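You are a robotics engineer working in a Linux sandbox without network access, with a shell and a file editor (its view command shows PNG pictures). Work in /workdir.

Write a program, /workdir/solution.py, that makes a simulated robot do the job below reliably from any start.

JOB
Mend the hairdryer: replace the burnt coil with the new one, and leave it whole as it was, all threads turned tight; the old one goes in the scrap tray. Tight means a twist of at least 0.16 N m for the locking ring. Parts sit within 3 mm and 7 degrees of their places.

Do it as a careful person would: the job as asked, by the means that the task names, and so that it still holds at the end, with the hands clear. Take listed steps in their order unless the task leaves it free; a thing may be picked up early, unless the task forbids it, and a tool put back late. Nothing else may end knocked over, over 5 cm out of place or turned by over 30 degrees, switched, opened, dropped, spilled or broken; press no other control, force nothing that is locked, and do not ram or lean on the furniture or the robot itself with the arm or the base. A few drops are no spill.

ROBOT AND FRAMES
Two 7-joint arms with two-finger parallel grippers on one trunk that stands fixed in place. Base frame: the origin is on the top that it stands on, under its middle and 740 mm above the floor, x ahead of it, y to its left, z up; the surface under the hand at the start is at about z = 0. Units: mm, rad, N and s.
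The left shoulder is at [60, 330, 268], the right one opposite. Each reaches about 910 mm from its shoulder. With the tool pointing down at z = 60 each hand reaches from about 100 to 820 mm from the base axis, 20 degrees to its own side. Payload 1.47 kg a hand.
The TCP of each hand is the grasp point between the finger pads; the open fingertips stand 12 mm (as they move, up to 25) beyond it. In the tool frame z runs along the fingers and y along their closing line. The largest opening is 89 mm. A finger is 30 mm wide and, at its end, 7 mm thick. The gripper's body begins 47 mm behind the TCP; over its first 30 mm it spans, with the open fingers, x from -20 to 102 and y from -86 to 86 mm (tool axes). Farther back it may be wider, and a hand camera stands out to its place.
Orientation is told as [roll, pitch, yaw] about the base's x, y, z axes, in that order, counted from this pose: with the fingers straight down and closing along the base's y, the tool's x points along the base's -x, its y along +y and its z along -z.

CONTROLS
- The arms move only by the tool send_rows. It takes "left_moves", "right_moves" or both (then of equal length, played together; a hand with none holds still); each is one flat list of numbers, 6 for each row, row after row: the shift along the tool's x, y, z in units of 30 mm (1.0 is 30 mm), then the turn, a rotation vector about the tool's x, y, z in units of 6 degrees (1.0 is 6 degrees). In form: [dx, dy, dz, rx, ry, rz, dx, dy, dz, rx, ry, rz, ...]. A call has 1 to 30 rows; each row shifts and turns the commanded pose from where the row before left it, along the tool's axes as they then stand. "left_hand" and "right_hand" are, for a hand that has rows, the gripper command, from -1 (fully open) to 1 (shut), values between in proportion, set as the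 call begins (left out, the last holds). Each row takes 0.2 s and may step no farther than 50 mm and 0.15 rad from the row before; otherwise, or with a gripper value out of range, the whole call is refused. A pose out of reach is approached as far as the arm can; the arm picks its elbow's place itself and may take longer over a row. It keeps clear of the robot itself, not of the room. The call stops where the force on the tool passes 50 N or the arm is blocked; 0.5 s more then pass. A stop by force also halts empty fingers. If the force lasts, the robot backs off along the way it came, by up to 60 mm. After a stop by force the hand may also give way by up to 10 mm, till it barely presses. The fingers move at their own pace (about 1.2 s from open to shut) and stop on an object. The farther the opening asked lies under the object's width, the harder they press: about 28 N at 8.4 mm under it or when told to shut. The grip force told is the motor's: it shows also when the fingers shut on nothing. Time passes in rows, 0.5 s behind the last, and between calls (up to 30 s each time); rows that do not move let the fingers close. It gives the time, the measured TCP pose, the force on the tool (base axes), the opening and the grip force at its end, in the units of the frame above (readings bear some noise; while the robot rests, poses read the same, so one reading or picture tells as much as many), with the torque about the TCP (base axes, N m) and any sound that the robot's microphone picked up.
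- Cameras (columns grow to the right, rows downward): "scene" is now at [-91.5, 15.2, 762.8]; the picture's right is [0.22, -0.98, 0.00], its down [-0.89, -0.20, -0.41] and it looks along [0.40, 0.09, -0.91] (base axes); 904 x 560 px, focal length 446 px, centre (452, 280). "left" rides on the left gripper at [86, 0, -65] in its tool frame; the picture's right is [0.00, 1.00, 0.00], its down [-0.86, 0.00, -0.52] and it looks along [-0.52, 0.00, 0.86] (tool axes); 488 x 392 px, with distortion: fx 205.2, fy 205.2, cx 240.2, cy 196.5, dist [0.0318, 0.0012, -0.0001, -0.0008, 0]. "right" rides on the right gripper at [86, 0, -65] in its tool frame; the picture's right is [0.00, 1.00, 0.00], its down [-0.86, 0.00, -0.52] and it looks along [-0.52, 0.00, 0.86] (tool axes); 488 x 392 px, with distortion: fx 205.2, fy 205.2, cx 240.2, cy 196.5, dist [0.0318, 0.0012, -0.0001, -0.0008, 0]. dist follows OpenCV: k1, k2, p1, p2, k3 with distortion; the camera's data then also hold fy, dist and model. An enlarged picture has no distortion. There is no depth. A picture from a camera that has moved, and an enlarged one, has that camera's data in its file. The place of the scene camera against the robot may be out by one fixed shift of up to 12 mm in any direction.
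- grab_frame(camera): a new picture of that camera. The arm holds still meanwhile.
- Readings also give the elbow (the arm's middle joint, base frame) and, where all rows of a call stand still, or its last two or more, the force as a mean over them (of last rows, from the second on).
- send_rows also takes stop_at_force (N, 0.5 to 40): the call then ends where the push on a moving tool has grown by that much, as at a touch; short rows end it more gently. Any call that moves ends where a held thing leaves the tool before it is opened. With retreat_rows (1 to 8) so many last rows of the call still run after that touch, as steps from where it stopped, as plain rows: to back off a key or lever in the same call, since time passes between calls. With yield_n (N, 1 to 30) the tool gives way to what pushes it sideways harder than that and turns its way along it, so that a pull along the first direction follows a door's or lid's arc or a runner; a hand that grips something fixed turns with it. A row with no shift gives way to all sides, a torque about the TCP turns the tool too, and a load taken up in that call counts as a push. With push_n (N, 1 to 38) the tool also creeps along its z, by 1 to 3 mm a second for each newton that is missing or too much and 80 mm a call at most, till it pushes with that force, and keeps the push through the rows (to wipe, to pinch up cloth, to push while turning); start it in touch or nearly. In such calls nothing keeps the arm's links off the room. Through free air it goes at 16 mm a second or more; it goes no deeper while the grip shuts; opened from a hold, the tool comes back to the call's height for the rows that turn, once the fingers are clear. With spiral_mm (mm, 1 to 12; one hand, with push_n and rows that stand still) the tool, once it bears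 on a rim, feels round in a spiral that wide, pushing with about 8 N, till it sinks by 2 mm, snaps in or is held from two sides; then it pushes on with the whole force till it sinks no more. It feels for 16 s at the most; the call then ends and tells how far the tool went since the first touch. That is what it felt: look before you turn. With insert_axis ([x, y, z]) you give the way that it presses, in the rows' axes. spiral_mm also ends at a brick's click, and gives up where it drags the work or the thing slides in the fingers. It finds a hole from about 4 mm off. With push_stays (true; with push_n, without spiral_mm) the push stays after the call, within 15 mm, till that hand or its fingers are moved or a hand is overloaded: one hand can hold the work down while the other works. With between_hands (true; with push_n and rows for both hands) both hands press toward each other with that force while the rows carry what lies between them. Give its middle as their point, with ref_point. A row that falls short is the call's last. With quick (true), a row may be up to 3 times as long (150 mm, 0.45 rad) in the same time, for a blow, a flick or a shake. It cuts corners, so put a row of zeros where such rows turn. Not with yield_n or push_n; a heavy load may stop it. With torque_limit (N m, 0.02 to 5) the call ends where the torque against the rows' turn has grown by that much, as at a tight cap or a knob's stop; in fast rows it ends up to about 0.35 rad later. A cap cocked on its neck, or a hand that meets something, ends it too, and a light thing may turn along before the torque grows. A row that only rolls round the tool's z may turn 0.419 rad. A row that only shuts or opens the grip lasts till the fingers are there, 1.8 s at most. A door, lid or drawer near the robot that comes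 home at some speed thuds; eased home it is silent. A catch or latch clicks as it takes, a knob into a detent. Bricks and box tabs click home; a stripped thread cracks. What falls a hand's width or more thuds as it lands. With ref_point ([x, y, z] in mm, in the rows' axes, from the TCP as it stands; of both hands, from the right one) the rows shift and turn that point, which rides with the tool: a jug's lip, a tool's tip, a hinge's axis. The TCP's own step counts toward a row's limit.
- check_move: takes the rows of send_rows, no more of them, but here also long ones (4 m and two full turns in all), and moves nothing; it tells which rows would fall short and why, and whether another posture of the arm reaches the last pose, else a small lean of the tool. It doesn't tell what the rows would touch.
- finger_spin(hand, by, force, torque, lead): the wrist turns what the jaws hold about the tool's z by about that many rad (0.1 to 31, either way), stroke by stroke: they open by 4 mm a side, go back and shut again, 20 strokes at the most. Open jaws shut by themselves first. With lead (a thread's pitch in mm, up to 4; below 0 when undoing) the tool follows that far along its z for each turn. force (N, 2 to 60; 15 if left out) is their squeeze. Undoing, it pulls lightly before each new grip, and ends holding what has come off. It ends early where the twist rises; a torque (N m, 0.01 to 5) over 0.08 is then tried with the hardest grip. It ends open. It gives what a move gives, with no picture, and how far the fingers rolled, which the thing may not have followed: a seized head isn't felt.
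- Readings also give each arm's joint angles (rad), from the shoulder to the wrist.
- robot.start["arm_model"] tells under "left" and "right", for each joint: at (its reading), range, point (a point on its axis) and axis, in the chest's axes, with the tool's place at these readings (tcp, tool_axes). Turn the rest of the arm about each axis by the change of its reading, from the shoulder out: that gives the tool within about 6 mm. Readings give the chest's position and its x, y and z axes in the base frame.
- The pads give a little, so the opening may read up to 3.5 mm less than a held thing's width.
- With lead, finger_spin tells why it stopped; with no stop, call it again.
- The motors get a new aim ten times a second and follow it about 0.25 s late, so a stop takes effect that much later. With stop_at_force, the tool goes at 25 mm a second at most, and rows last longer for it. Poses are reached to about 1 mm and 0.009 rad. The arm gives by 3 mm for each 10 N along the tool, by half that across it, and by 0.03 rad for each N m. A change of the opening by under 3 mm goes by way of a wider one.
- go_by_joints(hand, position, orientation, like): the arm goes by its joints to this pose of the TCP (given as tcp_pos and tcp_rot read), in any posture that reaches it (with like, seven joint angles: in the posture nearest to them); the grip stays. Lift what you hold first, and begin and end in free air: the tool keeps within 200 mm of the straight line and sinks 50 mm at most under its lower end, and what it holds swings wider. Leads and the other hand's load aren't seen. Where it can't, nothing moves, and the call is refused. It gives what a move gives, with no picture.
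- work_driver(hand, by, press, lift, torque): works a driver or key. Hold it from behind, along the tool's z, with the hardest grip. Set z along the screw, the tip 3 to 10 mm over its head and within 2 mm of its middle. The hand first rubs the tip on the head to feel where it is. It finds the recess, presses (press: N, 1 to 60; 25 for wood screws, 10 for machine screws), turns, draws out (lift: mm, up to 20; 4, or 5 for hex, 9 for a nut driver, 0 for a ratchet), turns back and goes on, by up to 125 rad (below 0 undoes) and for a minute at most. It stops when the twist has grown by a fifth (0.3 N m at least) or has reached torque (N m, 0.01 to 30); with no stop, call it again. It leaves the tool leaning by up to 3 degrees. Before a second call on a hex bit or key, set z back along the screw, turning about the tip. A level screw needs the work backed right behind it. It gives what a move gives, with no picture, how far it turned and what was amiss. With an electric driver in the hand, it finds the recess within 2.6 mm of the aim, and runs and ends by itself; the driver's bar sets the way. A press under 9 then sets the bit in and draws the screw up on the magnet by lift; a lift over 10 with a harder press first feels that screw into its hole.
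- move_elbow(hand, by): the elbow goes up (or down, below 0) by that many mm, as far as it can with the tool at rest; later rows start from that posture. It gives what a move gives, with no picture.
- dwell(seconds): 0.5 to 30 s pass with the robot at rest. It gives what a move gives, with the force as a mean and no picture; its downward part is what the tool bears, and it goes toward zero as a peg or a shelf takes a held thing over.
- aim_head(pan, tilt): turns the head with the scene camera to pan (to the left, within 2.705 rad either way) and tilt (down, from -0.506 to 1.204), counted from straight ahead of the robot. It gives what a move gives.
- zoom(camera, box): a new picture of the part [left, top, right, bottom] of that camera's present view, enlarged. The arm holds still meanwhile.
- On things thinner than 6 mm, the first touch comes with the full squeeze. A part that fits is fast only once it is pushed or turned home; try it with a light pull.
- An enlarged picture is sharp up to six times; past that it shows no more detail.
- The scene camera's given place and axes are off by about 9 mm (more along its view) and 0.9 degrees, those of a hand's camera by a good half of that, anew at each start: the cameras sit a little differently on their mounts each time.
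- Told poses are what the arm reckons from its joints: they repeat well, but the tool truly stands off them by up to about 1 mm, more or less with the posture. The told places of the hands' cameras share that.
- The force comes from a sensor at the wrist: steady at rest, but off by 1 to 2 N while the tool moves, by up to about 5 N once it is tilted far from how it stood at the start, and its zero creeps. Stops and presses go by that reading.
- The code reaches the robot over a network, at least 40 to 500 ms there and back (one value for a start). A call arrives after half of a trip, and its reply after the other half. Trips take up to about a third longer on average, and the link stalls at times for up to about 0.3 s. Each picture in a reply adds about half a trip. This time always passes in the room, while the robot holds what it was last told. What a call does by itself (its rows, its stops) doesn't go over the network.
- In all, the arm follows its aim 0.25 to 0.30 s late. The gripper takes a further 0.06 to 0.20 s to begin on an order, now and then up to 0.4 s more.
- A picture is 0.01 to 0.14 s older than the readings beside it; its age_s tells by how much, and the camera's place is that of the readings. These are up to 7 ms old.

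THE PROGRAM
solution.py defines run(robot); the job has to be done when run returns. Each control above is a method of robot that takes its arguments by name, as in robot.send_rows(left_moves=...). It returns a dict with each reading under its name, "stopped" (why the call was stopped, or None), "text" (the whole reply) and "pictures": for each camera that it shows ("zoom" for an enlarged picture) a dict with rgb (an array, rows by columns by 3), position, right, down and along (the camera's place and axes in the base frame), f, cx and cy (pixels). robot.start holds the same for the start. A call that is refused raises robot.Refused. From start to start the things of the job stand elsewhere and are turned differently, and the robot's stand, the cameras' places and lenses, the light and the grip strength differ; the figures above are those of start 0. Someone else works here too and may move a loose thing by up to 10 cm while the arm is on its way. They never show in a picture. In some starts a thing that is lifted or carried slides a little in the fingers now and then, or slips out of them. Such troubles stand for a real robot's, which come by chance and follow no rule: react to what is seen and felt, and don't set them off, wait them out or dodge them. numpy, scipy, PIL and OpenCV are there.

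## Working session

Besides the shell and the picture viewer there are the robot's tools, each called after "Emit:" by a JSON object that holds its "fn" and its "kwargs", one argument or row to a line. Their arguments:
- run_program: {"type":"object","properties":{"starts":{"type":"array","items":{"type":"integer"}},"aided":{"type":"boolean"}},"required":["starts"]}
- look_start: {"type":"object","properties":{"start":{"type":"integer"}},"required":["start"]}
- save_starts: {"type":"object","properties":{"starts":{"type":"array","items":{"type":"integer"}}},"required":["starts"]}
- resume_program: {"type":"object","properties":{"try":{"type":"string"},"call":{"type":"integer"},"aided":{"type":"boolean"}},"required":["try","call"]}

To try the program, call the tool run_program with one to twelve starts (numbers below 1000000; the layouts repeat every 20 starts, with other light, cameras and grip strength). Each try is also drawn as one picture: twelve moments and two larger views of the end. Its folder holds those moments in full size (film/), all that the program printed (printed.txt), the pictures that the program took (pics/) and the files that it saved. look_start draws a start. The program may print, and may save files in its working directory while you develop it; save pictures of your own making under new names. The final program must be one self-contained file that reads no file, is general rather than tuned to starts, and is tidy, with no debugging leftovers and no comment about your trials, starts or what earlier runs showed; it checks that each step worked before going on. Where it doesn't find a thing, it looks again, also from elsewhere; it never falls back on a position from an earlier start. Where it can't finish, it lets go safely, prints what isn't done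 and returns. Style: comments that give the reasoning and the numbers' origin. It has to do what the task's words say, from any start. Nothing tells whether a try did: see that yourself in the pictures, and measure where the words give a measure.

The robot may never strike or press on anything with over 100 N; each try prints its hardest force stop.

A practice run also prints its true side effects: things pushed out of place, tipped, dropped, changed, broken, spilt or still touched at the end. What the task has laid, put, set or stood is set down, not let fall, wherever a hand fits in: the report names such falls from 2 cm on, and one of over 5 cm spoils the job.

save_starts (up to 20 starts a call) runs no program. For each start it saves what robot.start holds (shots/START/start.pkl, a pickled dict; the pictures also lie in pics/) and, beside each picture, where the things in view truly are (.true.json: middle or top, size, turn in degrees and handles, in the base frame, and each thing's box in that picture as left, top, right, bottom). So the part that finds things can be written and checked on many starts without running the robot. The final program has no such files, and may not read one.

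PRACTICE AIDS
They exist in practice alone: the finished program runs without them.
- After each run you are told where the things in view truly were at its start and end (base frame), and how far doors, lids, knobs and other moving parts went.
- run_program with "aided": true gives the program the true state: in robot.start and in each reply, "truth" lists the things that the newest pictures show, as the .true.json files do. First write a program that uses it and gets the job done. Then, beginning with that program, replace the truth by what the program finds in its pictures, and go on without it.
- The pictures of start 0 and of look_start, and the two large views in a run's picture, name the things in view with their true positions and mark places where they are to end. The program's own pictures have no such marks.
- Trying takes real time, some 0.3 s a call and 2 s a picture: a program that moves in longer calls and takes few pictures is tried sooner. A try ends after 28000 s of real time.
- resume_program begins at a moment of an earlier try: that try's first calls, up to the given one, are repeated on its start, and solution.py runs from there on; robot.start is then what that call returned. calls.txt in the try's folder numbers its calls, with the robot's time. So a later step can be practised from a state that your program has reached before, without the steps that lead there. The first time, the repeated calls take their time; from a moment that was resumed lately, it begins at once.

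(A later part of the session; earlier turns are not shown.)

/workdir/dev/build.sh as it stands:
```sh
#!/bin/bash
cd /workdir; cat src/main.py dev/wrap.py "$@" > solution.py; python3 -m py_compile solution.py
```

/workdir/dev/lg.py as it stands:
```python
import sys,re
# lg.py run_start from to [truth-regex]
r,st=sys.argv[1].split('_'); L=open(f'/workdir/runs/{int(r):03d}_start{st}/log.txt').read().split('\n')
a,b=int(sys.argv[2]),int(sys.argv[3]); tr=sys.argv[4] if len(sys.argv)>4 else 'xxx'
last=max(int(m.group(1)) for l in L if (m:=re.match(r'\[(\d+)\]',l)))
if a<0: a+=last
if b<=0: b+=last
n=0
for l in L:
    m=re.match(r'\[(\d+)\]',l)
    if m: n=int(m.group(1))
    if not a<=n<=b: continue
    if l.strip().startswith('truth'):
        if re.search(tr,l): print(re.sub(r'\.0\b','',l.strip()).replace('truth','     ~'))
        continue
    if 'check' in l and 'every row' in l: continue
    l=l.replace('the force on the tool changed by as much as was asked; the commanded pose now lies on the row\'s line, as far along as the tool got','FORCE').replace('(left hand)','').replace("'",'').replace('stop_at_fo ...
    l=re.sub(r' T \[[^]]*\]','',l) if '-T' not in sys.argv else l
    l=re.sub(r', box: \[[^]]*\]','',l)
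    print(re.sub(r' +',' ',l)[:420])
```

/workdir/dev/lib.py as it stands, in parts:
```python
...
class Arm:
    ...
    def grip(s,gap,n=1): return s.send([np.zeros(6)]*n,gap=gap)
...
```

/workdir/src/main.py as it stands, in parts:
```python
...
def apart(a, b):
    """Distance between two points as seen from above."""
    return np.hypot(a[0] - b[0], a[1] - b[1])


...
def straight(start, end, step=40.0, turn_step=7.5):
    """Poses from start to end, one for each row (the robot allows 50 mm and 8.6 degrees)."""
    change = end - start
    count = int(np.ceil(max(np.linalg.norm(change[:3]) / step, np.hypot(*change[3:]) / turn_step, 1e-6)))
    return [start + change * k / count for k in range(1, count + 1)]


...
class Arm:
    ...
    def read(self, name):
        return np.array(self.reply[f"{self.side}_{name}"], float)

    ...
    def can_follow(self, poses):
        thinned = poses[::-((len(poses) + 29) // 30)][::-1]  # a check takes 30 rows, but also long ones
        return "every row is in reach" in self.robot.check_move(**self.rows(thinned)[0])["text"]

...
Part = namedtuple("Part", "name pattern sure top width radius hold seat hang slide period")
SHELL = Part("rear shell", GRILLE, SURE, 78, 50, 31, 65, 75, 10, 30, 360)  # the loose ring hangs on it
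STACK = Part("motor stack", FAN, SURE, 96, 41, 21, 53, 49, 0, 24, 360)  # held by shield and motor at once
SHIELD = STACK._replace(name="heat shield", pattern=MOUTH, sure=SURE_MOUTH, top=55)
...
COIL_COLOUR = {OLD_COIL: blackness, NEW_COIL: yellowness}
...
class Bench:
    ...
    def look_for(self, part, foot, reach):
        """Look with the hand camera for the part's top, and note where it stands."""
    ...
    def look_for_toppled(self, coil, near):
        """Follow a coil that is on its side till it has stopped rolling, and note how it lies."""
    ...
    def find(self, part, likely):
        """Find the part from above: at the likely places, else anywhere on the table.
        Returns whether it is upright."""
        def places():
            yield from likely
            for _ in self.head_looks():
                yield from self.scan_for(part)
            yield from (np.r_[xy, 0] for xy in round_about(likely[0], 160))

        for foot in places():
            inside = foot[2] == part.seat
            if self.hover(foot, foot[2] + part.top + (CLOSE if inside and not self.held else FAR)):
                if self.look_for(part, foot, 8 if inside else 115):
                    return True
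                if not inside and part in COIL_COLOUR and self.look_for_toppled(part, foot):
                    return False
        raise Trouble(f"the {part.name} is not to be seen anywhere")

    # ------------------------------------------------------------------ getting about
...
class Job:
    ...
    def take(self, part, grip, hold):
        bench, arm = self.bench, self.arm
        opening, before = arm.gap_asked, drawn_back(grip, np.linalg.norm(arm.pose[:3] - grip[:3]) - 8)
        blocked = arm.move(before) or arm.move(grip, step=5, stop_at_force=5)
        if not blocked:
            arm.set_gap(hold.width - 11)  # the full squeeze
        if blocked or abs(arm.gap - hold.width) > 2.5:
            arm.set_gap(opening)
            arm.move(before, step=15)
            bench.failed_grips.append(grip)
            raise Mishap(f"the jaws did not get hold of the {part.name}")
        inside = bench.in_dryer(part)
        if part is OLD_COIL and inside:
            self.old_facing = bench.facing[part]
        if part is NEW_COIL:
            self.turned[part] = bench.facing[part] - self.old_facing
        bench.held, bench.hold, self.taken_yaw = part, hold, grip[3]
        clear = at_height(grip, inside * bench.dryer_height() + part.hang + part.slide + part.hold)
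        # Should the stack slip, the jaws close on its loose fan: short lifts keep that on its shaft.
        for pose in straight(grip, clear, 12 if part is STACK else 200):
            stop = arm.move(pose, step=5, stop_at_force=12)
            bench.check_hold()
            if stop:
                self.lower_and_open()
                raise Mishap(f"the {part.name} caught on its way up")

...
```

```bash
cd /workdir && python3 dev/lg.py 038_40 186 300 | grep -v "check approach" | cut -c1-260 | head -90
```

```text
[187] zoom line_up/look_for/zoom {left}
 match star_shade 0.16 [170.79 276.63 54. ] 52
PRINT Once more: the new coil is no longer where it was.
[188] recover/set_gap n=1 {g: -0.28} t=289.4 [173.9 257.8 97.3] [ 0.2 -20.9 147.6] F [0.1, 0.1, 0.5] gap 56.8 0.1 
[190] find/hover/go n=7 t=291.7 [262.4 201.1 194.2] [ 0. -0.2 147.7] F [0.3, -0.2, 0.0] gap 56.8 0.3 
[191] zoom find/look_for/zoom {left}
 match star_shade 0.34 [104.41 213.41 54. ] 44
[192] zoom find/look_for_toppled/zoom {left}
 match_side yellowness 0.76 [ 73.12 228.18 18.5 ] 339
[194] look_for_toppled/hover/go n=8 t=295.2 [ 87.9 109.3 193.2] [ 0. 0.1 97.3] F [0.6, -0.1, 0.4] gap 56.8 0.0 
[195] fit/find/look_for_toppled n=0 {seconds: 2} t=297.8 [ 88.3 109.2 193.3] [ 0.1 0.1 97.4] F [0.5, -0.3, 0.2] gap 56.8 0.1 
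[196] zoom find/look_for_toppled/zoom {left}
 match_side yellowness 0.86 [ 80.39 232.59 18.5 ] 276
[198] look_for_toppled/hover/go n=2 t=299.6 [104.7 115. 193.5] [ 0.1 0.1 101.9] F [0.2, -0.2, -0.1] gap 56.8 0.0 
[199] fit/find/look_for_toppled n=0 {seconds: 2} t=302.3 [104.6 115. 193.5] [ 0. 0.1 101.8] F [0.4, -0.2, 0.0] gap 56.8 0.0 
[200] zoom find/look_for_toppled/zoom {left}
 match_side yellowness 0.87 [ 79.19 232.39 18.5 ] 282
[206] line_up_toppled/approach/go n=10 t=306.5 [ 85.6 203.7 88. ] [ 0.1 -35.1 101.8] F [0.4, -0.2, 0.6] gap 56.8 0.1 
[208] fit/line_up_toppled/set_gap n=1 {g: -0.1} t=308.1 [ 85.5 203.9 88. ] [ 0.1 -34.9 101.8] F [0.4, -0.2, 0.8] gap 48.8 0.0 
[209] fit/take n=1 t=309.0 [ 84.4 208.8 81. ] [ 0.1 -34.9 101.8] F [0.4, -0.1, 0.7] gap 48.8 0.0 
[210] fit/take n=13 {saf: 5} t=312.7 [ 77.1 243.5 29.9] [ 0.1 -35. 101.8] F [0.3, -0.4, 0.9] gap 48.8 0.2 
[211] fit/take/set_gap n=1 {g: 0.51} t=314.2 [ 77.1 243.5 29.8] [ -0.2 -34.9 102.2] F [0.4, -0.5, 0.8] gap 32.4 24.4 
[212] fit/take n=10 {saf: 12} t=315.1 [ 77. 243.2 31.5] [ -0.2 -34.9 102.2] F [0.3, -0.4, 0.8] gap 32.8 24.7 left hand out of reach, approached as far as the arm can: row 1 (row 1: the arm would meet the robots body; short by 3.0 mm and 0.0 rad)
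[213] fit/take/lower_and_open n=3 {saf: 4} t=316.4 [ 76.8 243.5 29.1] [ -0.2 -34.9 102.3] F [0.2, 0.0, 1.3] gap 32.8 24.7 STOP stopped in row 3 : FORCE 
[214] take/lower_and_open/set_gap n=1 {g: -0.28} t=317.9 [ 76.8 243.5 29.1] [ -0.2 -34.9 102.3] F [0.3, -0.3, 0.8] gap 56.4 0.1 
[215] fit/take/lower_and_open n=5 t=319.6 [ 85.6 203.8 86.3] [ 0.4 -34.9 101.9] F [0.3, -0.3, 0.6] gap 56.0 0.1 
PRINT Once more: the new coil caught on its way up.
[216] recover/set_gap n=1 {g: -0.28} t=320.5 [ 85.6 203.8 86.6] [ 0.4 -35. 101.9] F [0.2, -0.3, 0.6] gap 56.4 0.0 
[218] find/hover/go n=9 t=323.3 [103. 114.2 194.2] [ -0.1 0. 101.3] F [0.5, -0.1, 0.3] gap 56.4 0.0 
[219] zoom find/look_for/zoom {left}
 match star_shade 0.71 [ 81.28 223.07 54. ] 32
[220] fit/line_up/set_gap n=1 {g: -0.28} t=324.8 [103.3 114.4 194.2] [ 0. 0. 101.3] F [0.4, -0.1, 0.2] gap 56.4 0.0 
[222] line_up/approach/go n=7 t=327.1 [ 84.9 208.6 97.2] [ 0.2 -21.1 101.3] F [0.5, -0.3, 0.6] gap 56.4 0.1 
[224] zoom line_up/look_for/zoom {left}
 match star_shade 0.72 [ 81.13 223.94 54. ] 32
[225] fit/take n=1 t=328.5 [ 84.1 211.6 89.4] [ 0.2 -21. 101.3] F [0.4, -0.3, 0.4] gap 56.4 0.1 
[226] fit/take n=8 {saf: 5} t=331.1 [ 81. 224. 57.1] [ -0.2 -21. 101. ] F [0.4, -0.4, 0.4] gap 56.4 0.1 
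[227] fit/take/set_gap n=1 {g: 0.51} t=332.6 [ 80.9 224.1 57.1] [ -0.2 -21. 101. ] F [0.3, -0.3, 0.4] gap 32.4 25.0 
[228] fit/take n=5 {saf: 12} t=334.3 [ 81.3 223. 78. ] [ -0.2 -21. 101.1] F [0.3, -0.3, 0.1] gap 32.4 24.7 
[230] put/approach/go n=25 t=340.2 [350.2 145.1 80. ] [ 0.2 -21. 41.2] F [0.5, 0.0, -0.1] gap 32.4 24.8 
[232] fit/put/lower n=10 {saf: 4} t=343.2 [351.5 144.5 56.9] [ 0. -21. 41.2] F [0.3, -0.1, 1.1] gap 32.4 24.6 STOP stopped in row 10 : FORCE 
[233] fit/put/set_gap n=1 {g: -0.28} t=344.7 [351.5 144.5 56.9] [ 0. -21. 41.2] F [0.5, -0.4, 0.3] gap 57.2 0.0 
[234] fit/put n=3 t=346.1 [349.9 144.3 100.1] [ 0.1 0.1 41.4] F [0.6, 0.3, 0.3] gap 57.2 0.0 
[236] find/hover/go n=8 t=348.6 [350.4 143.8 193.9] [-0.1 0. 67.5] F [0.4, -0.2, 0.0] gap 57.2 0.2 
[237] zoom find/look_for/zoom {left}
 match star_shade 0.74 [350.43 144.13 54. ] 28
[238] fit/line_up/set_gap n=1 {g: -0.28} t=350.0 [350.4 143.9 193.9] [-0.1 0. 67.5] F [0.3, -0.2, 0.1] gap 57.2 0.0 
[240] line_up/approach/go n=19 t=354.7 [350.1 144.7 99.5] [ 0. -0.3 177.5] F [0.3, -0.2, 0.0] gap 57.2 0.0 
[242] zoom line_up/look_for/zoom {left}
 match star_shade 0.71 [350.16 143.45 54. ] 28
[243] fit/take n=1 t=356.0 [349.9 143. 92.4] [ 0. -0.2 177.5] F [0.5, -0.3, 0.3] gap 57.2 0.1 
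[244] fit/take n=8 {saf: 5} t=358.4 [350.4 143.6 56.7] [ -0.1 0.3 177.5] F [0.6, -0.3, 0.3] gap 57.2 0.2 
[245] fit/take/set_gap n=1 {g: 0.51} t=360.1 [350.4 143.5 56.9] [ -0.1 0.3 177.5] F [0.4, -0.3, 0.7] gap 32.0 25.2 
[246] fit/take n=5 {saf: 12} t=361.8 [350.5 143.5 77.7] [ 0.1 0. 177.5] F [0.6, -0.4, -0.4] gap 32.0 24.9 
[248] put/approach/go n=13 t=365.5 [314.6 279.8 155.6] [ 0. 0.1 -166.7] F [0.4, -0.3, -0.2] gap 32.0 24.9 
[250] fit/put/lower n=20 {saf: 4} t=370.5 [315.4 279.5 102. ] [ 0. 0.2 -166.7] F [0.2, -0.3, 0.8] gap 32.0 24.6 STOP stopped in row 20 : FORCE 
[251] fit/put/set_gap n=1 {g: -0.28} t=371.8 [315.4 279.5 102. ] [ 0. 0.2 -166.7] F [0.6, -0.3, 0.2] gap 56.8 0.0 
[252] fit/put n=3 t=373.1 [314.3 279.6 144.7] [ 0.1 -0.1 -166.7] F [0.4, -0.4, 0.0] gap 56.8 0.0 
[253] zoom stands_at/look_for/zoom {left}
 match star_shade 0.74 [315.02 279.13 99. ] 44
[255] find/hover/go n=8 t=375.9 [434. 269.1 235.8] [ -0.2 -0.3 170.8] F [0.4, -0.3, 0.2] gap 56.8 0.0 
[256] zoom find/look_for/zoom {left}
 match fan_shade 0.57 [433.47 269.47 96. ] 0
[257] fit/line_up/set_gap n=1 {g: -0.46} t=377.4 [433.6 269.1 235.7] [ -0.2 -0.3 170.9] F [0.4, -0.3, 0.2] gap 64.8 0.0 
[259] line_up/approach/go n=4 t=379.2 [433.2 269.3 141.8] [ 0.1 0.2 170.9] F [0.8, -0.5, 0.6] gap 64.8 0.2 
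[261] zoom line_up/look_for/zoom {left}
 match fan_shade 0.70 [433.44 269.43 96. ] 0
[262] fit/take n=1 t=380.6 [433.6 269.2 133.6] [ 0.1 0.1 170.9] F [0.5, -0.3, 0.3] gap 64.8 0.0 
[263] fit/take n=17 {saf: 5} t=384.7 [433.5 269.3 52.6] [ 0.1 0.1 170.9] F [0.4, -0.5, 0.3] gap 64.8 0.0 
[264] fit/take/set_gap n=1 {g: 0.33} t=386.4 [433.2 269.5 52.6] [ -0.3 -0.1 170.9] F [0.3, -0.2, 0.4] gap 40.8 27.1 
[265] fit/take n=3 {saf: 12} t=387.8 [432.9 269.6 64.6] [ -0.3 0. 170.9] F [0.6, -0.2, -0.8] gap 40.8 27.2 
[266] fit/take n=3 {saf: 12} t=389.1 [433.3 269.3 77.3] [ 0. -0.4 170.5] F [0.5, -0.3, -0.6] gap 40.8 27.0 
[268] put/approach/go n=12 t=392.4 [314.1 279.4 178.6] [ -0.1 0. 170.6] F [0.2, -0.6, -0.5] gap 40.8 26.5 
[270] fit/put/lower n=27 {saf: 4} t=398.8 [315.1 279.2 101.6] [ -0.2 0. 170.5] F [0.1, -0.5, 0.9] gap 40.8 26.9 STOP stopped in row 27 : FORCE 
[271] grab_frame put/has_shield/picture {left}
[272] fit/put/set_gap n=1 {g: -0.46} t=400.6 [315.1 279.2 101.6] [ -0.2 0. 170.5] F [0.5, -0.3, 0.3] gap 64.8 0.0 
[273] fit/put n=6 t=402.5 [314. 280. 191.2] [ 0.3 0.1 171.1] F [0.4, -0.3, 0.1] gap 64.8 0.0 
[274] zoom stands_at/look_for/zoom {left}
 match fan_shade 0.68 [315.54 279.02 145. ] 0
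[276] find/hover/go n=6 t=404.9 [344.8 396.8 217.2] [ 0. 0. -166.7] F [0.5, -0.5, 0.1] gap 64.8 0.1 
[277] zoom find/look_for/zoom {left}
 match grille_shade 0.83 [344.71 396. 78. ] 0
[278] fit/line_up/set_gap n=1 {g: -0.66} t=406.3 [344.7 396.4 217. ] [ 0. 0. -166.8] F [0.4, -0.3, 0.3] gap 73.6 0.1 
[280] line_up/approach/go n=4 t=408.1 [344. 396.3 124.1] [ 0. -0.1 -166.8] F [0.4, -0.3, 0.4] gap 73.6 0.0 
[282] zoom line_up/look_for/zoom {left}
 match grille_shade 0.84 [345.39 395.36 78. ] 0
[283] fit/take n=1 t=409.5 [345.3 395.2 115.5] [ 0. -0.1 -166.8] F [0.3, -0.4, 0.2] gap 73.6 0.0 
[284] fit/take n=11 {saf: 5} t=412.4 [345.3 395.6 64.4] [ 0. -0.1 -166.8] F [0.4, -0.3, 0.3] gap 73.6 0.1 
[285] fit/take/set_gap n=1 {g: 0.12} t=413.9 [345.2 395.6 64.6] [ 0. 0. -167.1] F [0.5, -0.4, 0.8] gap 50.0 28.3 
[286] fit/take n=8 {saf: 12} t=416.2 [345.5 395.6 104.8] [ 0. 0. -167.1] F [0.5, -0.1, -0.2] gap 50.0 27.6 
```

```bash
cd /workdir && python3 - <<'E'
s=open('src/main.py').read()
def rep(a,b):
    global s
    assert s.count(a)==1,a
    s=s.replace(a,b)
rep('''78, 50, 31, 65, 75, 10, 30, 360)''','''78, 50, 31, 65, 75, 10, 28, 360)''')
rep('''96, 41, 21, 53, 49, 0, 24, 360)''','''96, 41, 21, 53, 49, 0, 22, 360)''')
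rep('''                if not inside and part in COIL_COLOUR and self.look_for_toppled(part, foot):
                    return False
''','''                if not inside and part in COIL_COLOUR and self.look_for_toppled(part, foot):
                    # Seen at a slant, an upright coil has much the same outline; its star tells them apart.
                    return self.look_for(part, self.feet[part], 60)
''')
rep('''        # Should the stack slip, the jaws close''','''        if grip[4] and not arm.can_follow(straight(grip, clear, 5)):
            clear = before  # close to the robot's body, only the way that the hand came is open
        # Should the stack slip, the jaws close''')
open('src/main.py','w').write(s)
E
awk 'length>115{print FILENAME": "FNR": "length}' src/main.py; bash dev/build.sh; ls runs | tail -3; cat dev/t1.py; cat dev/tl.sh; cat dev/t7.py
```

```text
038_start54
038_start55
038_start56


# ---- test: topple the new coil on purpose, then let the program stand it up
def _test(robot):
    job = Job(robot); bench, arm = job.bench, job.arm
    bench.survey()
    rng = np.random.default_rng(int(robot.start['pictures']['scene']['rgb'].sum()) % 9973)
    for k in range(4):
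        def grab(part, likely):
            if not bench.find(part, likely): return job.carry(part, False, [])
            job.take(part, *job.line_up(part)); return True
        job.persist(NEW_COIL, grab)
        for _ in range(200):
            spot = np.r_[bench.axis + rng.uniform(90, 260) * heading(rng.uniform(0, 360)), 0]
            pose = np.r_[spot[:2], 85, bearing(spot[:2] - SHOULDER) + 180 + rng.uniform(-150, 150), -52]
            if apart(spot, SHOULDER) > 180 and bench.is_vacant(spot, NEW_COIL, 70) and bench.table.is_bare(spot, 40) and room([pose], hand_balls(57), bench.obstacles()) > 15 and bench.go(pose): break
        arm.move(at_height(pose, 50), step=3, stop_at_force=4)
        arm.set_gap(60); arm.move(np.r_[pose[:2], 120, pose[3], 0])
        log('TEST dropped at', pose.round())
        def attempt(part, likely):
            if bench.find(part, likely): return True
            log('TEST lies', bench.feet[part], bench.facing[part])
            job.carry(part, False, []); log('TEST hold', bench.hold)
        likely = job.recover(NEW_COIL); bench.feet[NEW_COIL] = likely[-1]
        job.persist(NEW_COIL, attempt)
        log('TEST stands', bench.feet[NEW_COIL])
def run(robot):
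    try: _test(Spy(robot))
    except Exception:
        log(traceback.format_exc()); builtins.print(traceback.format_exc()[-300:])
cd /workdir; for d in runs/$1_*; do echo == $d $(grep -o "hardest press.*" $d/log.txt | tail -1) checks $(grep -c " check " $d/log.txt); grep -h "^TEST\|^PRINT" $d/log.txt | sed -e 's/TEST //' -e 's/Hold(width=//' -e 's/np.float64//g' -e 's/height=//' -e 's/lean=//' -e 's/\.[0-9]*//g' | tr -s ' ' | tr '\n' ';' | sed 's/;dropped/\ndropped/g'; echo; done


# ---- test: let the stack fall or grip it too high on purpose, and see the program recover
class Dropper:
    """Opens the jaws for a moment once the hand, holding the part, passes a given height."""
    def __init__(s, r):
        s._r = r; s.start = r.start; s.Refused = r.Refused; s.job = None; s.when = None
    def __getattr__(s, name): return getattr(s._r, name)
    def send_rows(s, **kw):
        if s.when and s.job.bench.held and 'left_hand' not in kw and 'push_n' not in kw:
            m = kw['left_moves']; pos, axes = s.job.arm.aim
            for k in range(0, len(m), 6):
                pos = pos + axes @ m[k:k + 3] * 30; axes = axes @ rotation(np.radians(np.array(m[k + 3:k + 6]) * 6))
                if s.when(pos, m[k + 2]):
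                    s.when = None
                    r = s._r.send_rows(**{**kw, 'left_moves': m[:k + 6]})
                    if r['stopped']: return r
                    log('TEST drop at', pos.round())
                    arm = s.job.arm
                    s._r.send_rows(left_moves=[0.] * 6, left_hand=1 - 2 * (arm.gap + 3) / 89)
                    r = s._r.send_rows(left_moves=[0.] * 6, left_hand=1 - 2 * arm.gap_asked / 89)
                    return s._r.send_rows(**{**kw, 'left_moves': m[k + 6:]}) if m[k + 6:] else r
        return s._r.send_rows(**kw)
_red = redness
def redness(rgb):
    v = _red(rgb); log('TEST redness', np.percentile(v, [25, 50, 75]).round(2)); return v
def _state(robot, job):
    T = {t['name']: t for t in robot._r._r.grab_frame(camera='left').get('truth', [])}
    return {k: (T[k]['centre'], T[k]['tilt']) for k in ('heat shield', 'fan motor', 'fan wheel') if k in T}
def _test(robot):
    job = robot.job = Job(robot); bench, arm = job.bench, job.arm
    for name, step in job.steps()[:6]: step()
    rng = np.random.default_rng(int(robot.start['pictures']['scene']['rgb'].sum()) % 9973)
    take = job.take; high = [0]
    def take_high(part, grip, hold):
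        h, high[0] = high[0], 0
        take(part, grip + [0, 0, h, 0, 0], hold)
    job.take = take_high
    for k in range(10):
        attempt = job.fit if k % 2 == 0 else job.set_aside
        mode = rng.choice(['up', 'down', 'high'], p=[0.45, 0.3, 0.25])
        src = bench.feet[STACK].copy(); h = 0
        if mode == 'high': h = high[0] = rng.choice([20, 23, 25, 26, 27])
        elif mode == 'up':
            h = rng.uniform(8, 72 if src[2] else 40)
            robot.when = lambda p, dz: apart(p, src) < 4 and p[2] > src[2] + 53 + h
        else:
            h = rng.uniform(8, 72 if not src[2] else 25); z = 49 - src[2] + 53 + h
            robot.when = lambda p, dz: 0 < dz < 0.11 and apart(p, src) > 50 and p[2] < z
        log('TEST', k, attempt.__name__, mode, round(h))
        t = arm.reply['clock']
        try: job.persist(STACK, attempt)
        finally: log('TEST   ->', round(arm.reply['clock'] - t), 's', bench.feet[STACK].round(), _state(robot, job))
        robot.when = None
def run(robot):
    try: _test(Dropper(Spy(robot)))
    except Exception:
        log(traceback.format_exc()); builtins.print(traceback.format_exc()[-150:])
```

Emit:
{"fn": "run_program", "kwargs": {
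  "starts": [57,58,59,60,61,62,63,64,65,66,67,68]
}}

```text
start 57: the program ran to its end; ended at 506 s after 317 calls; force stops 0; side effects: none; picture: runs/039_start57/film.png
truly, at the start (base frame, mm): coil middle [26.0, 135.0, 27.0], turned 143.0 degrees; rear shell middle [279.0, 173.0, 114.0], turned -135.0 degrees; locking ring middle [279.0, 173.0, 74.0], turned -135.0 degrees; scrap top [60.0, -145.0, 4.0], turned -135.0 degrees; jam pot middle [315.0, 477.0, 18.0], turned -149.0 degrees; leaflet middle [538.0, 17.0, 133.0], turned -136.0 degrees
truly, at the end (base frame, mm): heat shield middle [280.0, 173.0, 77.0], turned -136.0 degrees; fan motor middle [280.0, 173.0, 123.0], turned -136.0 degrees; fan wheel middle [280.0, 173.0, 138.0], turned -136.0 degrees; rear shell middle [279.0, 174.0, 114.0], turned -135.0 degrees; locking ring middle [279.0, 173.0, 74.0], turned -137.0 degrees; burnt coil middle [62.0, -145.0, 31.0], turned -136.0 degrees; scrap top [60.0, -145.0, 4.0], turned -135.0 degrees; jam pot middle [315.0, 477.0, 18.0], turned -149.0 degrees
The locking ring took a twist of 0.48 N m.
The hairdryer is mended, and the burnt coil is in the scrap tray.

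start 58: the program ran to its end; ended at 554 s after 302 calls; force stops 0; side effects: none; picture: runs/039_start58/film.png
truly, at the start (base frame, mm): coil middle [364.0, 24.0, 27.0], turned -15.0 degrees; rear shell middle [350.0, 173.0, 114.0], turned -135.0 degrees; locking ring middle [350.0, 173.0, 74.0], turned -135.0 degrees; scrap top [131.0, -145.0, 4.0], turned -135.0 degrees; leaflet middle [640.0, 7.0, 133.0], turned -141.0 degrees; jam pot middle [385.0, 477.0, 18.0], turned -149.0 degrees; scrap tray middle [131.0, -145.0, 15.0], turned -135.0 degrees
truly, at the end (base frame, mm): heat shield middle [351.0, 173.0, 77.0], turned -132.0 degrees; fan motor middle [351.0, 173.0, 123.0], turned -130.0 degrees; fan wheel middle [351.0, 173.0, 138.0], turned -131.0 degrees; rear shell middle [350.0, 173.0, 114.0], turned -135.0 degrees; locking ring middle [350.0, 173.0, 74.0], turned -48.0 degrees; burnt coil middle [132.0, -145.0, 31.0], turned -135.0 degrees; scrap top [131.0, -145.0, 4.0], turned -135.0 degrees; jam pot middle [385.0, 477.0, 18.0], turned -149.0 degrees
The locking ring took a twist of 0.52 N m.
The hairdryer is mended, and the burnt coil is in the scrap tray.

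start 59: the program ran to its end; ended at 534 s after 302 calls; force stops 0; side effects: none; picture: runs/039_start59/film.png
truly, at the start (base frame, mm): coil middle [206.0, 16.0, 27.0], turned 99.0 degrees; rear shell middle [350.0, 173.0, 114.0], turned -135.0 degrees; locking ring middle [350.0, 173.0, 74.0], turned -135.0 degrees; scrap top [131.0, -145.0, 4.0], turned -135.0 degrees; jam pot middle [385.0, 477.0, 18.0], turned -149.0 degrees; leaflet middle [619.0, 38.0, 133.0], turned -152.0 degrees; scrap tray middle [131.0, -145.0, 15.0], turned -135.0 degrees
truly, at the end (base frame, mm): heat shield middle [350.0, 173.0, 77.0], turned -135.0 degrees; fan motor middle [350.0, 173.0, 123.0], turned -135.0 degrees; fan wheel middle [350.0, 173.0, 138.0], turned -135.0 degrees; rear shell middle [351.0, 173.0, 114.0], turned -135.0 degrees; locking ring middle [350.0, 173.0, 74.0], turned -48.0 degrees; burnt coil middle [133.0, -147.0, 31.0], turned -135.0 degrees; scrap top [131.0, -145.0, 4.0], turned -135.0 degrees; jam pot middle [385.0, 477.0, 18.0], turned -149.0 degrees
The locking ring took a twist of 0.59 N m.
The hairdryer is mended, and the burnt coil is in the scrap tray.

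start 60: the program ran to its end; ended at 574 s after 334 calls; force stops 0; side effects: none; picture: runs/039_start60/film.png
truly, at the start (base frame, mm): coil middle [162.0, 265.0, 27.0], turned -152.0 degrees; rear shell middle [315.0, 279.0, 114.0], turned -135.0 degrees; locking ring middle [315.0, 279.0, 74.0], turned -135.0 degrees; scrap top [150.0, 32.0, 4.0], turned 53.0 degrees; jam pot middle [350.0, 583.0, 18.0], turned -149.0 degrees; leaflet middle [438.0, -40.0, 133.0], turned -127.0 degrees; scrap tray middle [150.0, 32.0, 15.0], turned 53.0 degrees
truly, at the end (base frame, mm): heat shield middle [316.0, 279.0, 77.0], turned -136.0 degrees; fan motor middle [316.0, 279.0, 123.0], turned -136.0 degrees; fan wheel middle [316.0, 279.0, 138.0], turned -136.0 degrees; rear shell middle [315.0, 279.0, 114.0], turned -135.0 degrees; locking ring middle [315.0, 279.0, 74.0], turned -133.0 degrees; burnt coil middle [151.0, 30.0, 31.0], turned -135.0 degrees; scrap top [150.0, 32.0, 4.0], turned 53.0 degrees; jam pot middle [350.0, 583.0, 18.0], turned -149.0 degrees
The locking ring took a twist of 0.55 N m.
The hairdryer is mended, and the burnt coil is in the scrap tray.

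start 61: the program ran to its end; ended at 594 s after 313 calls; force stops 0; side effects: none; picture: runs/039_start61/film.png
truly, at the start (base frame, mm): coil middle [91.0, 150.0, 27.0], turned -108.0 degrees; rear shell middle [350.0, 173.0, 114.0], turned -135.0 degrees; locking ring middle [350.0, 173.0, 74.0], turned -135.0 degrees; scrap top [235.0, -58.0, 4.0], turned -25.0 degrees; leaflet middle [562.0, -34.0, 133.0], turned -135.0 degrees; jam pot middle [385.0, 477.0, 18.0], turned -148.0 degrees; scrap tray middle [235.0, -58.0, 15.0], turned -25.0 degrees
truly, at the end (base frame, mm): heat shield middle [350.0, 173.0, 77.0], turned -134.0 degrees; fan motor middle [350.0, 173.0, 123.0], turned -134.0 degrees; fan wheel middle [350.0, 173.0, 138.0], turned -134.0 degrees; rear shell middle [350.0, 173.0, 114.0], turned -135.0 degrees; locking ring middle [350.0, 173.0, 74.0], turned -130.0 degrees; burnt coil middle [234.0, -59.0, 31.0], turned 166.0 degrees; scrap top [235.0, -58.0, 4.0], turned -25.0 degrees; jam pot middle [385.0, 477.0, 18.0], turned -148.0 degrees
The locking ring took a twist of 0.64 N m.
The hairdryer is mended, and the burnt coil is in the scrap tray.

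start 62: the program ran to its end; ended at 537 s after 296 calls; force stops 0; side effects: none; picture: runs/039_start62/film.png
truly, at the start (base frame, mm): coil middle [221.0, 133.0, 27.0], turned -88.0 degrees; rear shell middle [421.0, 244.0, 114.0], turned -135.0 degrees; locking ring middle [421.0, 244.0, 74.0], turned -135.0 degrees; scrap top [305.0, 16.0, 4.0], turned 150.0 degrees; leaflet middle [511.0, -63.0, 133.0], turned -132.0 degrees; jam pot middle [456.0, 548.0, 18.0], turned -149.0 degrees; scrap tray middle [305.0, 16.0, 15.0], turned 150.0 degrees
truly, at the end (base frame, mm): heat shield middle [422.0, 244.0, 77.0], turned -135.0 degrees; fan motor middle [421.0, 244.0, 123.0], turned -135.0 degrees; fan wheel middle [421.0, 244.0, 138.0], turned -135.0 degrees; rear shell middle [421.0, 244.0, 114.0], turned -135.0 degrees; locking ring middle [421.0, 244.0, 74.0], turned -135.0 degrees; burnt coil middle [306.0, 17.0, 31.0], turned 165.0 degrees; scrap top [305.0, 16.0, 4.0], turned 150.0 degrees; jam pot middle [456.0, 548.0, 18.0], turned -149.0 degrees
The locking ring took a twist of 0.52 N m.
The hairdryer is mended, and the burnt coil is in the scrap tray.

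start 63: the program ran to its end; ended at 539 s after 303 calls; force stops 0; side effects: none; picture: runs/039_start63/film.png
truly, at the start (base frame, mm): coil middle [278.0, 34.0, 27.0], turned 180.0 degrees; rear shell middle [385.0, 209.0, 114.0], turned -135.0 degrees; locking ring middle [385.0, 209.0, 74.0], turned -135.0 degrees; scrap top [166.0, -110.0, 4.0], turned -135.0 degrees; leaflet middle [588.0, -21.0, 133.0], turned -148.0 degrees; jam pot middle [421.0, 513.0, 18.0], turned -148.0 degrees
truly, at the end (base frame, mm): heat shield middle [385.0, 208.0, 77.0], turned -135.0 degrees; fan motor middle [385.0, 209.0, 123.0], turned -136.0 degrees; fan wheel middle [385.0, 209.0, 138.0], turned -135.0 degrees; rear shell middle [386.0, 209.0, 114.0], turned -135.0 degrees; locking ring middle [385.0, 209.0, 74.0], turned -45.0 degrees; burnt coil middle [167.0, -112.0, 31.0], turned -135.0 degrees; scrap top [166.0, -110.0, 4.0], turned -135.0 degrees; jam pot middle [421.0, 513.0, 18.0], turned -148.0 degrees
The locking ring took a twist of 0.43 N m.
The hairdryer is mended, and the burnt coil is in the scrap tray.

start 64: the program ran to its end; ended at 390 s after 304 calls; force stops 0; side effects: none; picture: runs/039_start64/film.png
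truly, at the start (base frame, mm): coil middle [247.0, 193.0, 27.0], turned 3.0 degrees; rear shell middle [350.0, 173.0, 114.0], turned -135.0 degrees; locking ring middle [350.0, 173.0, 74.0], turned -135.0 degrees; scrap top [153.0, -96.0, 4.0], turned -144.0 degrees; leaflet middle [529.0, 16.0, 133.0], turned -150.0 degrees; jam pot middle [385.0, 477.0, 18.0], turned -149.0 degrees; scrap tray middle [153.0, -96.0, 15.0], turned -144.0 degrees
truly, at the end (base frame, mm): coil middle [349.0, 173.0, 72.0], turned 43.0 degrees; heat shield middle [334.0, 281.0, 21.0], turned -176.0 degrees; fan motor middle [256.0, 209.0, 13.0], turned -18.0 degrees; fan wheel middle [355.0, 167.0, 107.0], turned -145.0 degrees; rear shell middle [418.0, 271.0, 39.0], turned -133.0 degrees; locking ring middle [418.0, 271.0, 9.0], turned -128.0 degrees; burnt coil middle [153.0, -100.0, 31.0], turned -132.0 degrees; scrap top [153.0, -96.0, 4.0], turned -144.0 degrees; leaflet middle [529.0, 16.0, 133.0], turned -150.0 degrees; scrap tray middle [153.0, -96.0, 15.0], turned -144.0 degrees
Once more: the rear shell caught on its way up.
Once more: the motor stack slipped from the fingers.
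Stopped: the motor stack is not to be seen anywhere.
Not done: put back heat shield, motor and fan; put on the rear shell; tighten the locking ring.

start 65: the program ran to its end; ended at 514 s after 314 calls; force stops 0; side effects: none; picture: runs/039_start65/film.png
truly, at the start (base frame, mm): coil middle [169.0, 255.0, 27.0], turned 132.0 degrees; rear shell middle [350.0, 173.0, 114.0], turned -135.0 degrees; locking ring middle [350.0, 173.0, 74.0], turned -135.0 degrees; scrap top [131.0, -145.0, 4.0], turned -135.0 degrees; leaflet middle [581.0, 79.0, 133.0], turned -142.0 degrees; jam pot middle [385.0, 477.0, 18.0], turned -149.0 degrees
truly, at the end (base frame, mm): heat shield middle [350.0, 174.0, 77.0], turned -135.0 degrees; fan motor middle [350.0, 174.0, 123.0], turned -135.0 degrees; fan wheel middle [351.0, 174.0, 138.0], turned -135.0 degrees; rear shell middle [350.0, 173.0, 114.0], turned -135.0 degrees; locking ring middle [350.0, 173.0, 74.0], turned -132.0 degrees; burnt coil middle [132.0, -147.0, 31.0], turned -131.0 degrees; scrap top [131.0, -145.0, 4.0], turned -135.0 degrees; jam pot middle [385.0, 477.0, 18.0], turned -149.0 degrees
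The locking ring took a twist of 0.46 N m.
The hairdryer is mended, and the burnt coil is in the scrap tray.

start 66: the program ran to its end; ended at 522 s after 302 calls; force stops 0; side effects: none; picture: runs/039_start66/film.png
truly, at the start (base frame, mm): coil middle [187.0, 110.0, 27.0], turned 132.0 degrees; rear shell middle [421.0, 244.0, 114.0], turned -135.0 degrees; locking ring middle [421.0, 244.0, 74.0], turned -135.0 degrees; scrap top [202.0, -74.0, 4.0], turned -135.0 degrees; leaflet middle [552.0, -12.0, 133.0], turned -137.0 degrees; jam pot middle [456.0, 548.0, 18.0], turned -149.0 degrees; scrap tray middle [202.0, -74.0, 15.0], turned -135.0 degrees
truly, at the end (base frame, mm): heat shield middle [421.0, 244.0, 77.0], turned -135.0 degrees; fan motor middle [421.0, 244.0, 123.0], turned -135.0 degrees; fan wheel middle [421.0, 244.0, 138.0], turned -135.0 degrees; rear shell middle [421.0, 244.0, 114.0], turned -135.0 degrees; locking ring middle [421.0, 244.0, 74.0], turned -41.0 degrees; burnt coil middle [203.0, -76.0, 31.0], turned -135.0 degrees; scrap top [202.0, -74.0, 4.0], turned -135.0 degrees; jam pot middle [456.0, 548.0, 18.0], turned -149.0 degrees
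The locking ring took a twist of 1.01 N m.
The hairdryer is mended, and the burnt coil is in the scrap tray.

start 67: the simulator could not run this start; take another

start 68: the program ran to its end; ended at 497 s after 298 calls; force stops 0; side effects: none; picture: runs/039_start68/film.png
truly, at the start (base frame, mm): coil middle [200.0, 126.0, 27.0], turned -122.0 degrees; rear shell middle [421.0, 244.0, 114.0], turned -135.0 degrees; locking ring middle [421.0, 244.0, 74.0], turned -135.0 degrees; scrap top [202.0, -74.0, 4.0], turned -135.0 degrees; leaflet middle [510.0, -51.0, 133.0], turned -144.0 degrees; scrap tray middle [202.0, -74.0, 15.0], turned -135.0 degrees; jam pot middle [456.0, 548.0, 18.0], turned -149.0 degrees
truly, at the end (base frame, mm): heat shield middle [421.0, 243.0, 77.0], turned -135.0 degrees; fan motor middle [421.0, 243.0, 123.0], turned -135.0 degrees; fan wheel middle [421.0, 244.0, 138.0], turned -135.0 degrees; rear shell middle [420.0, 244.0, 114.0], turned -134.0 degrees; locking ring middle [421.0, 244.0, 74.0], turned -133.0 degrees; burnt coil middle [203.0, -77.0, 31.0], turned -135.0 degrees; scrap top [202.0, -74.0, 4.0], turned -135.0 degrees; jam pot middle [456.0, 548.0, 18.0], turned -149.0 degrees
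The locking ring took a twist of 0.68 N m.
The hairdryer is mended, and the burnt coil is in the scrap tray.
```

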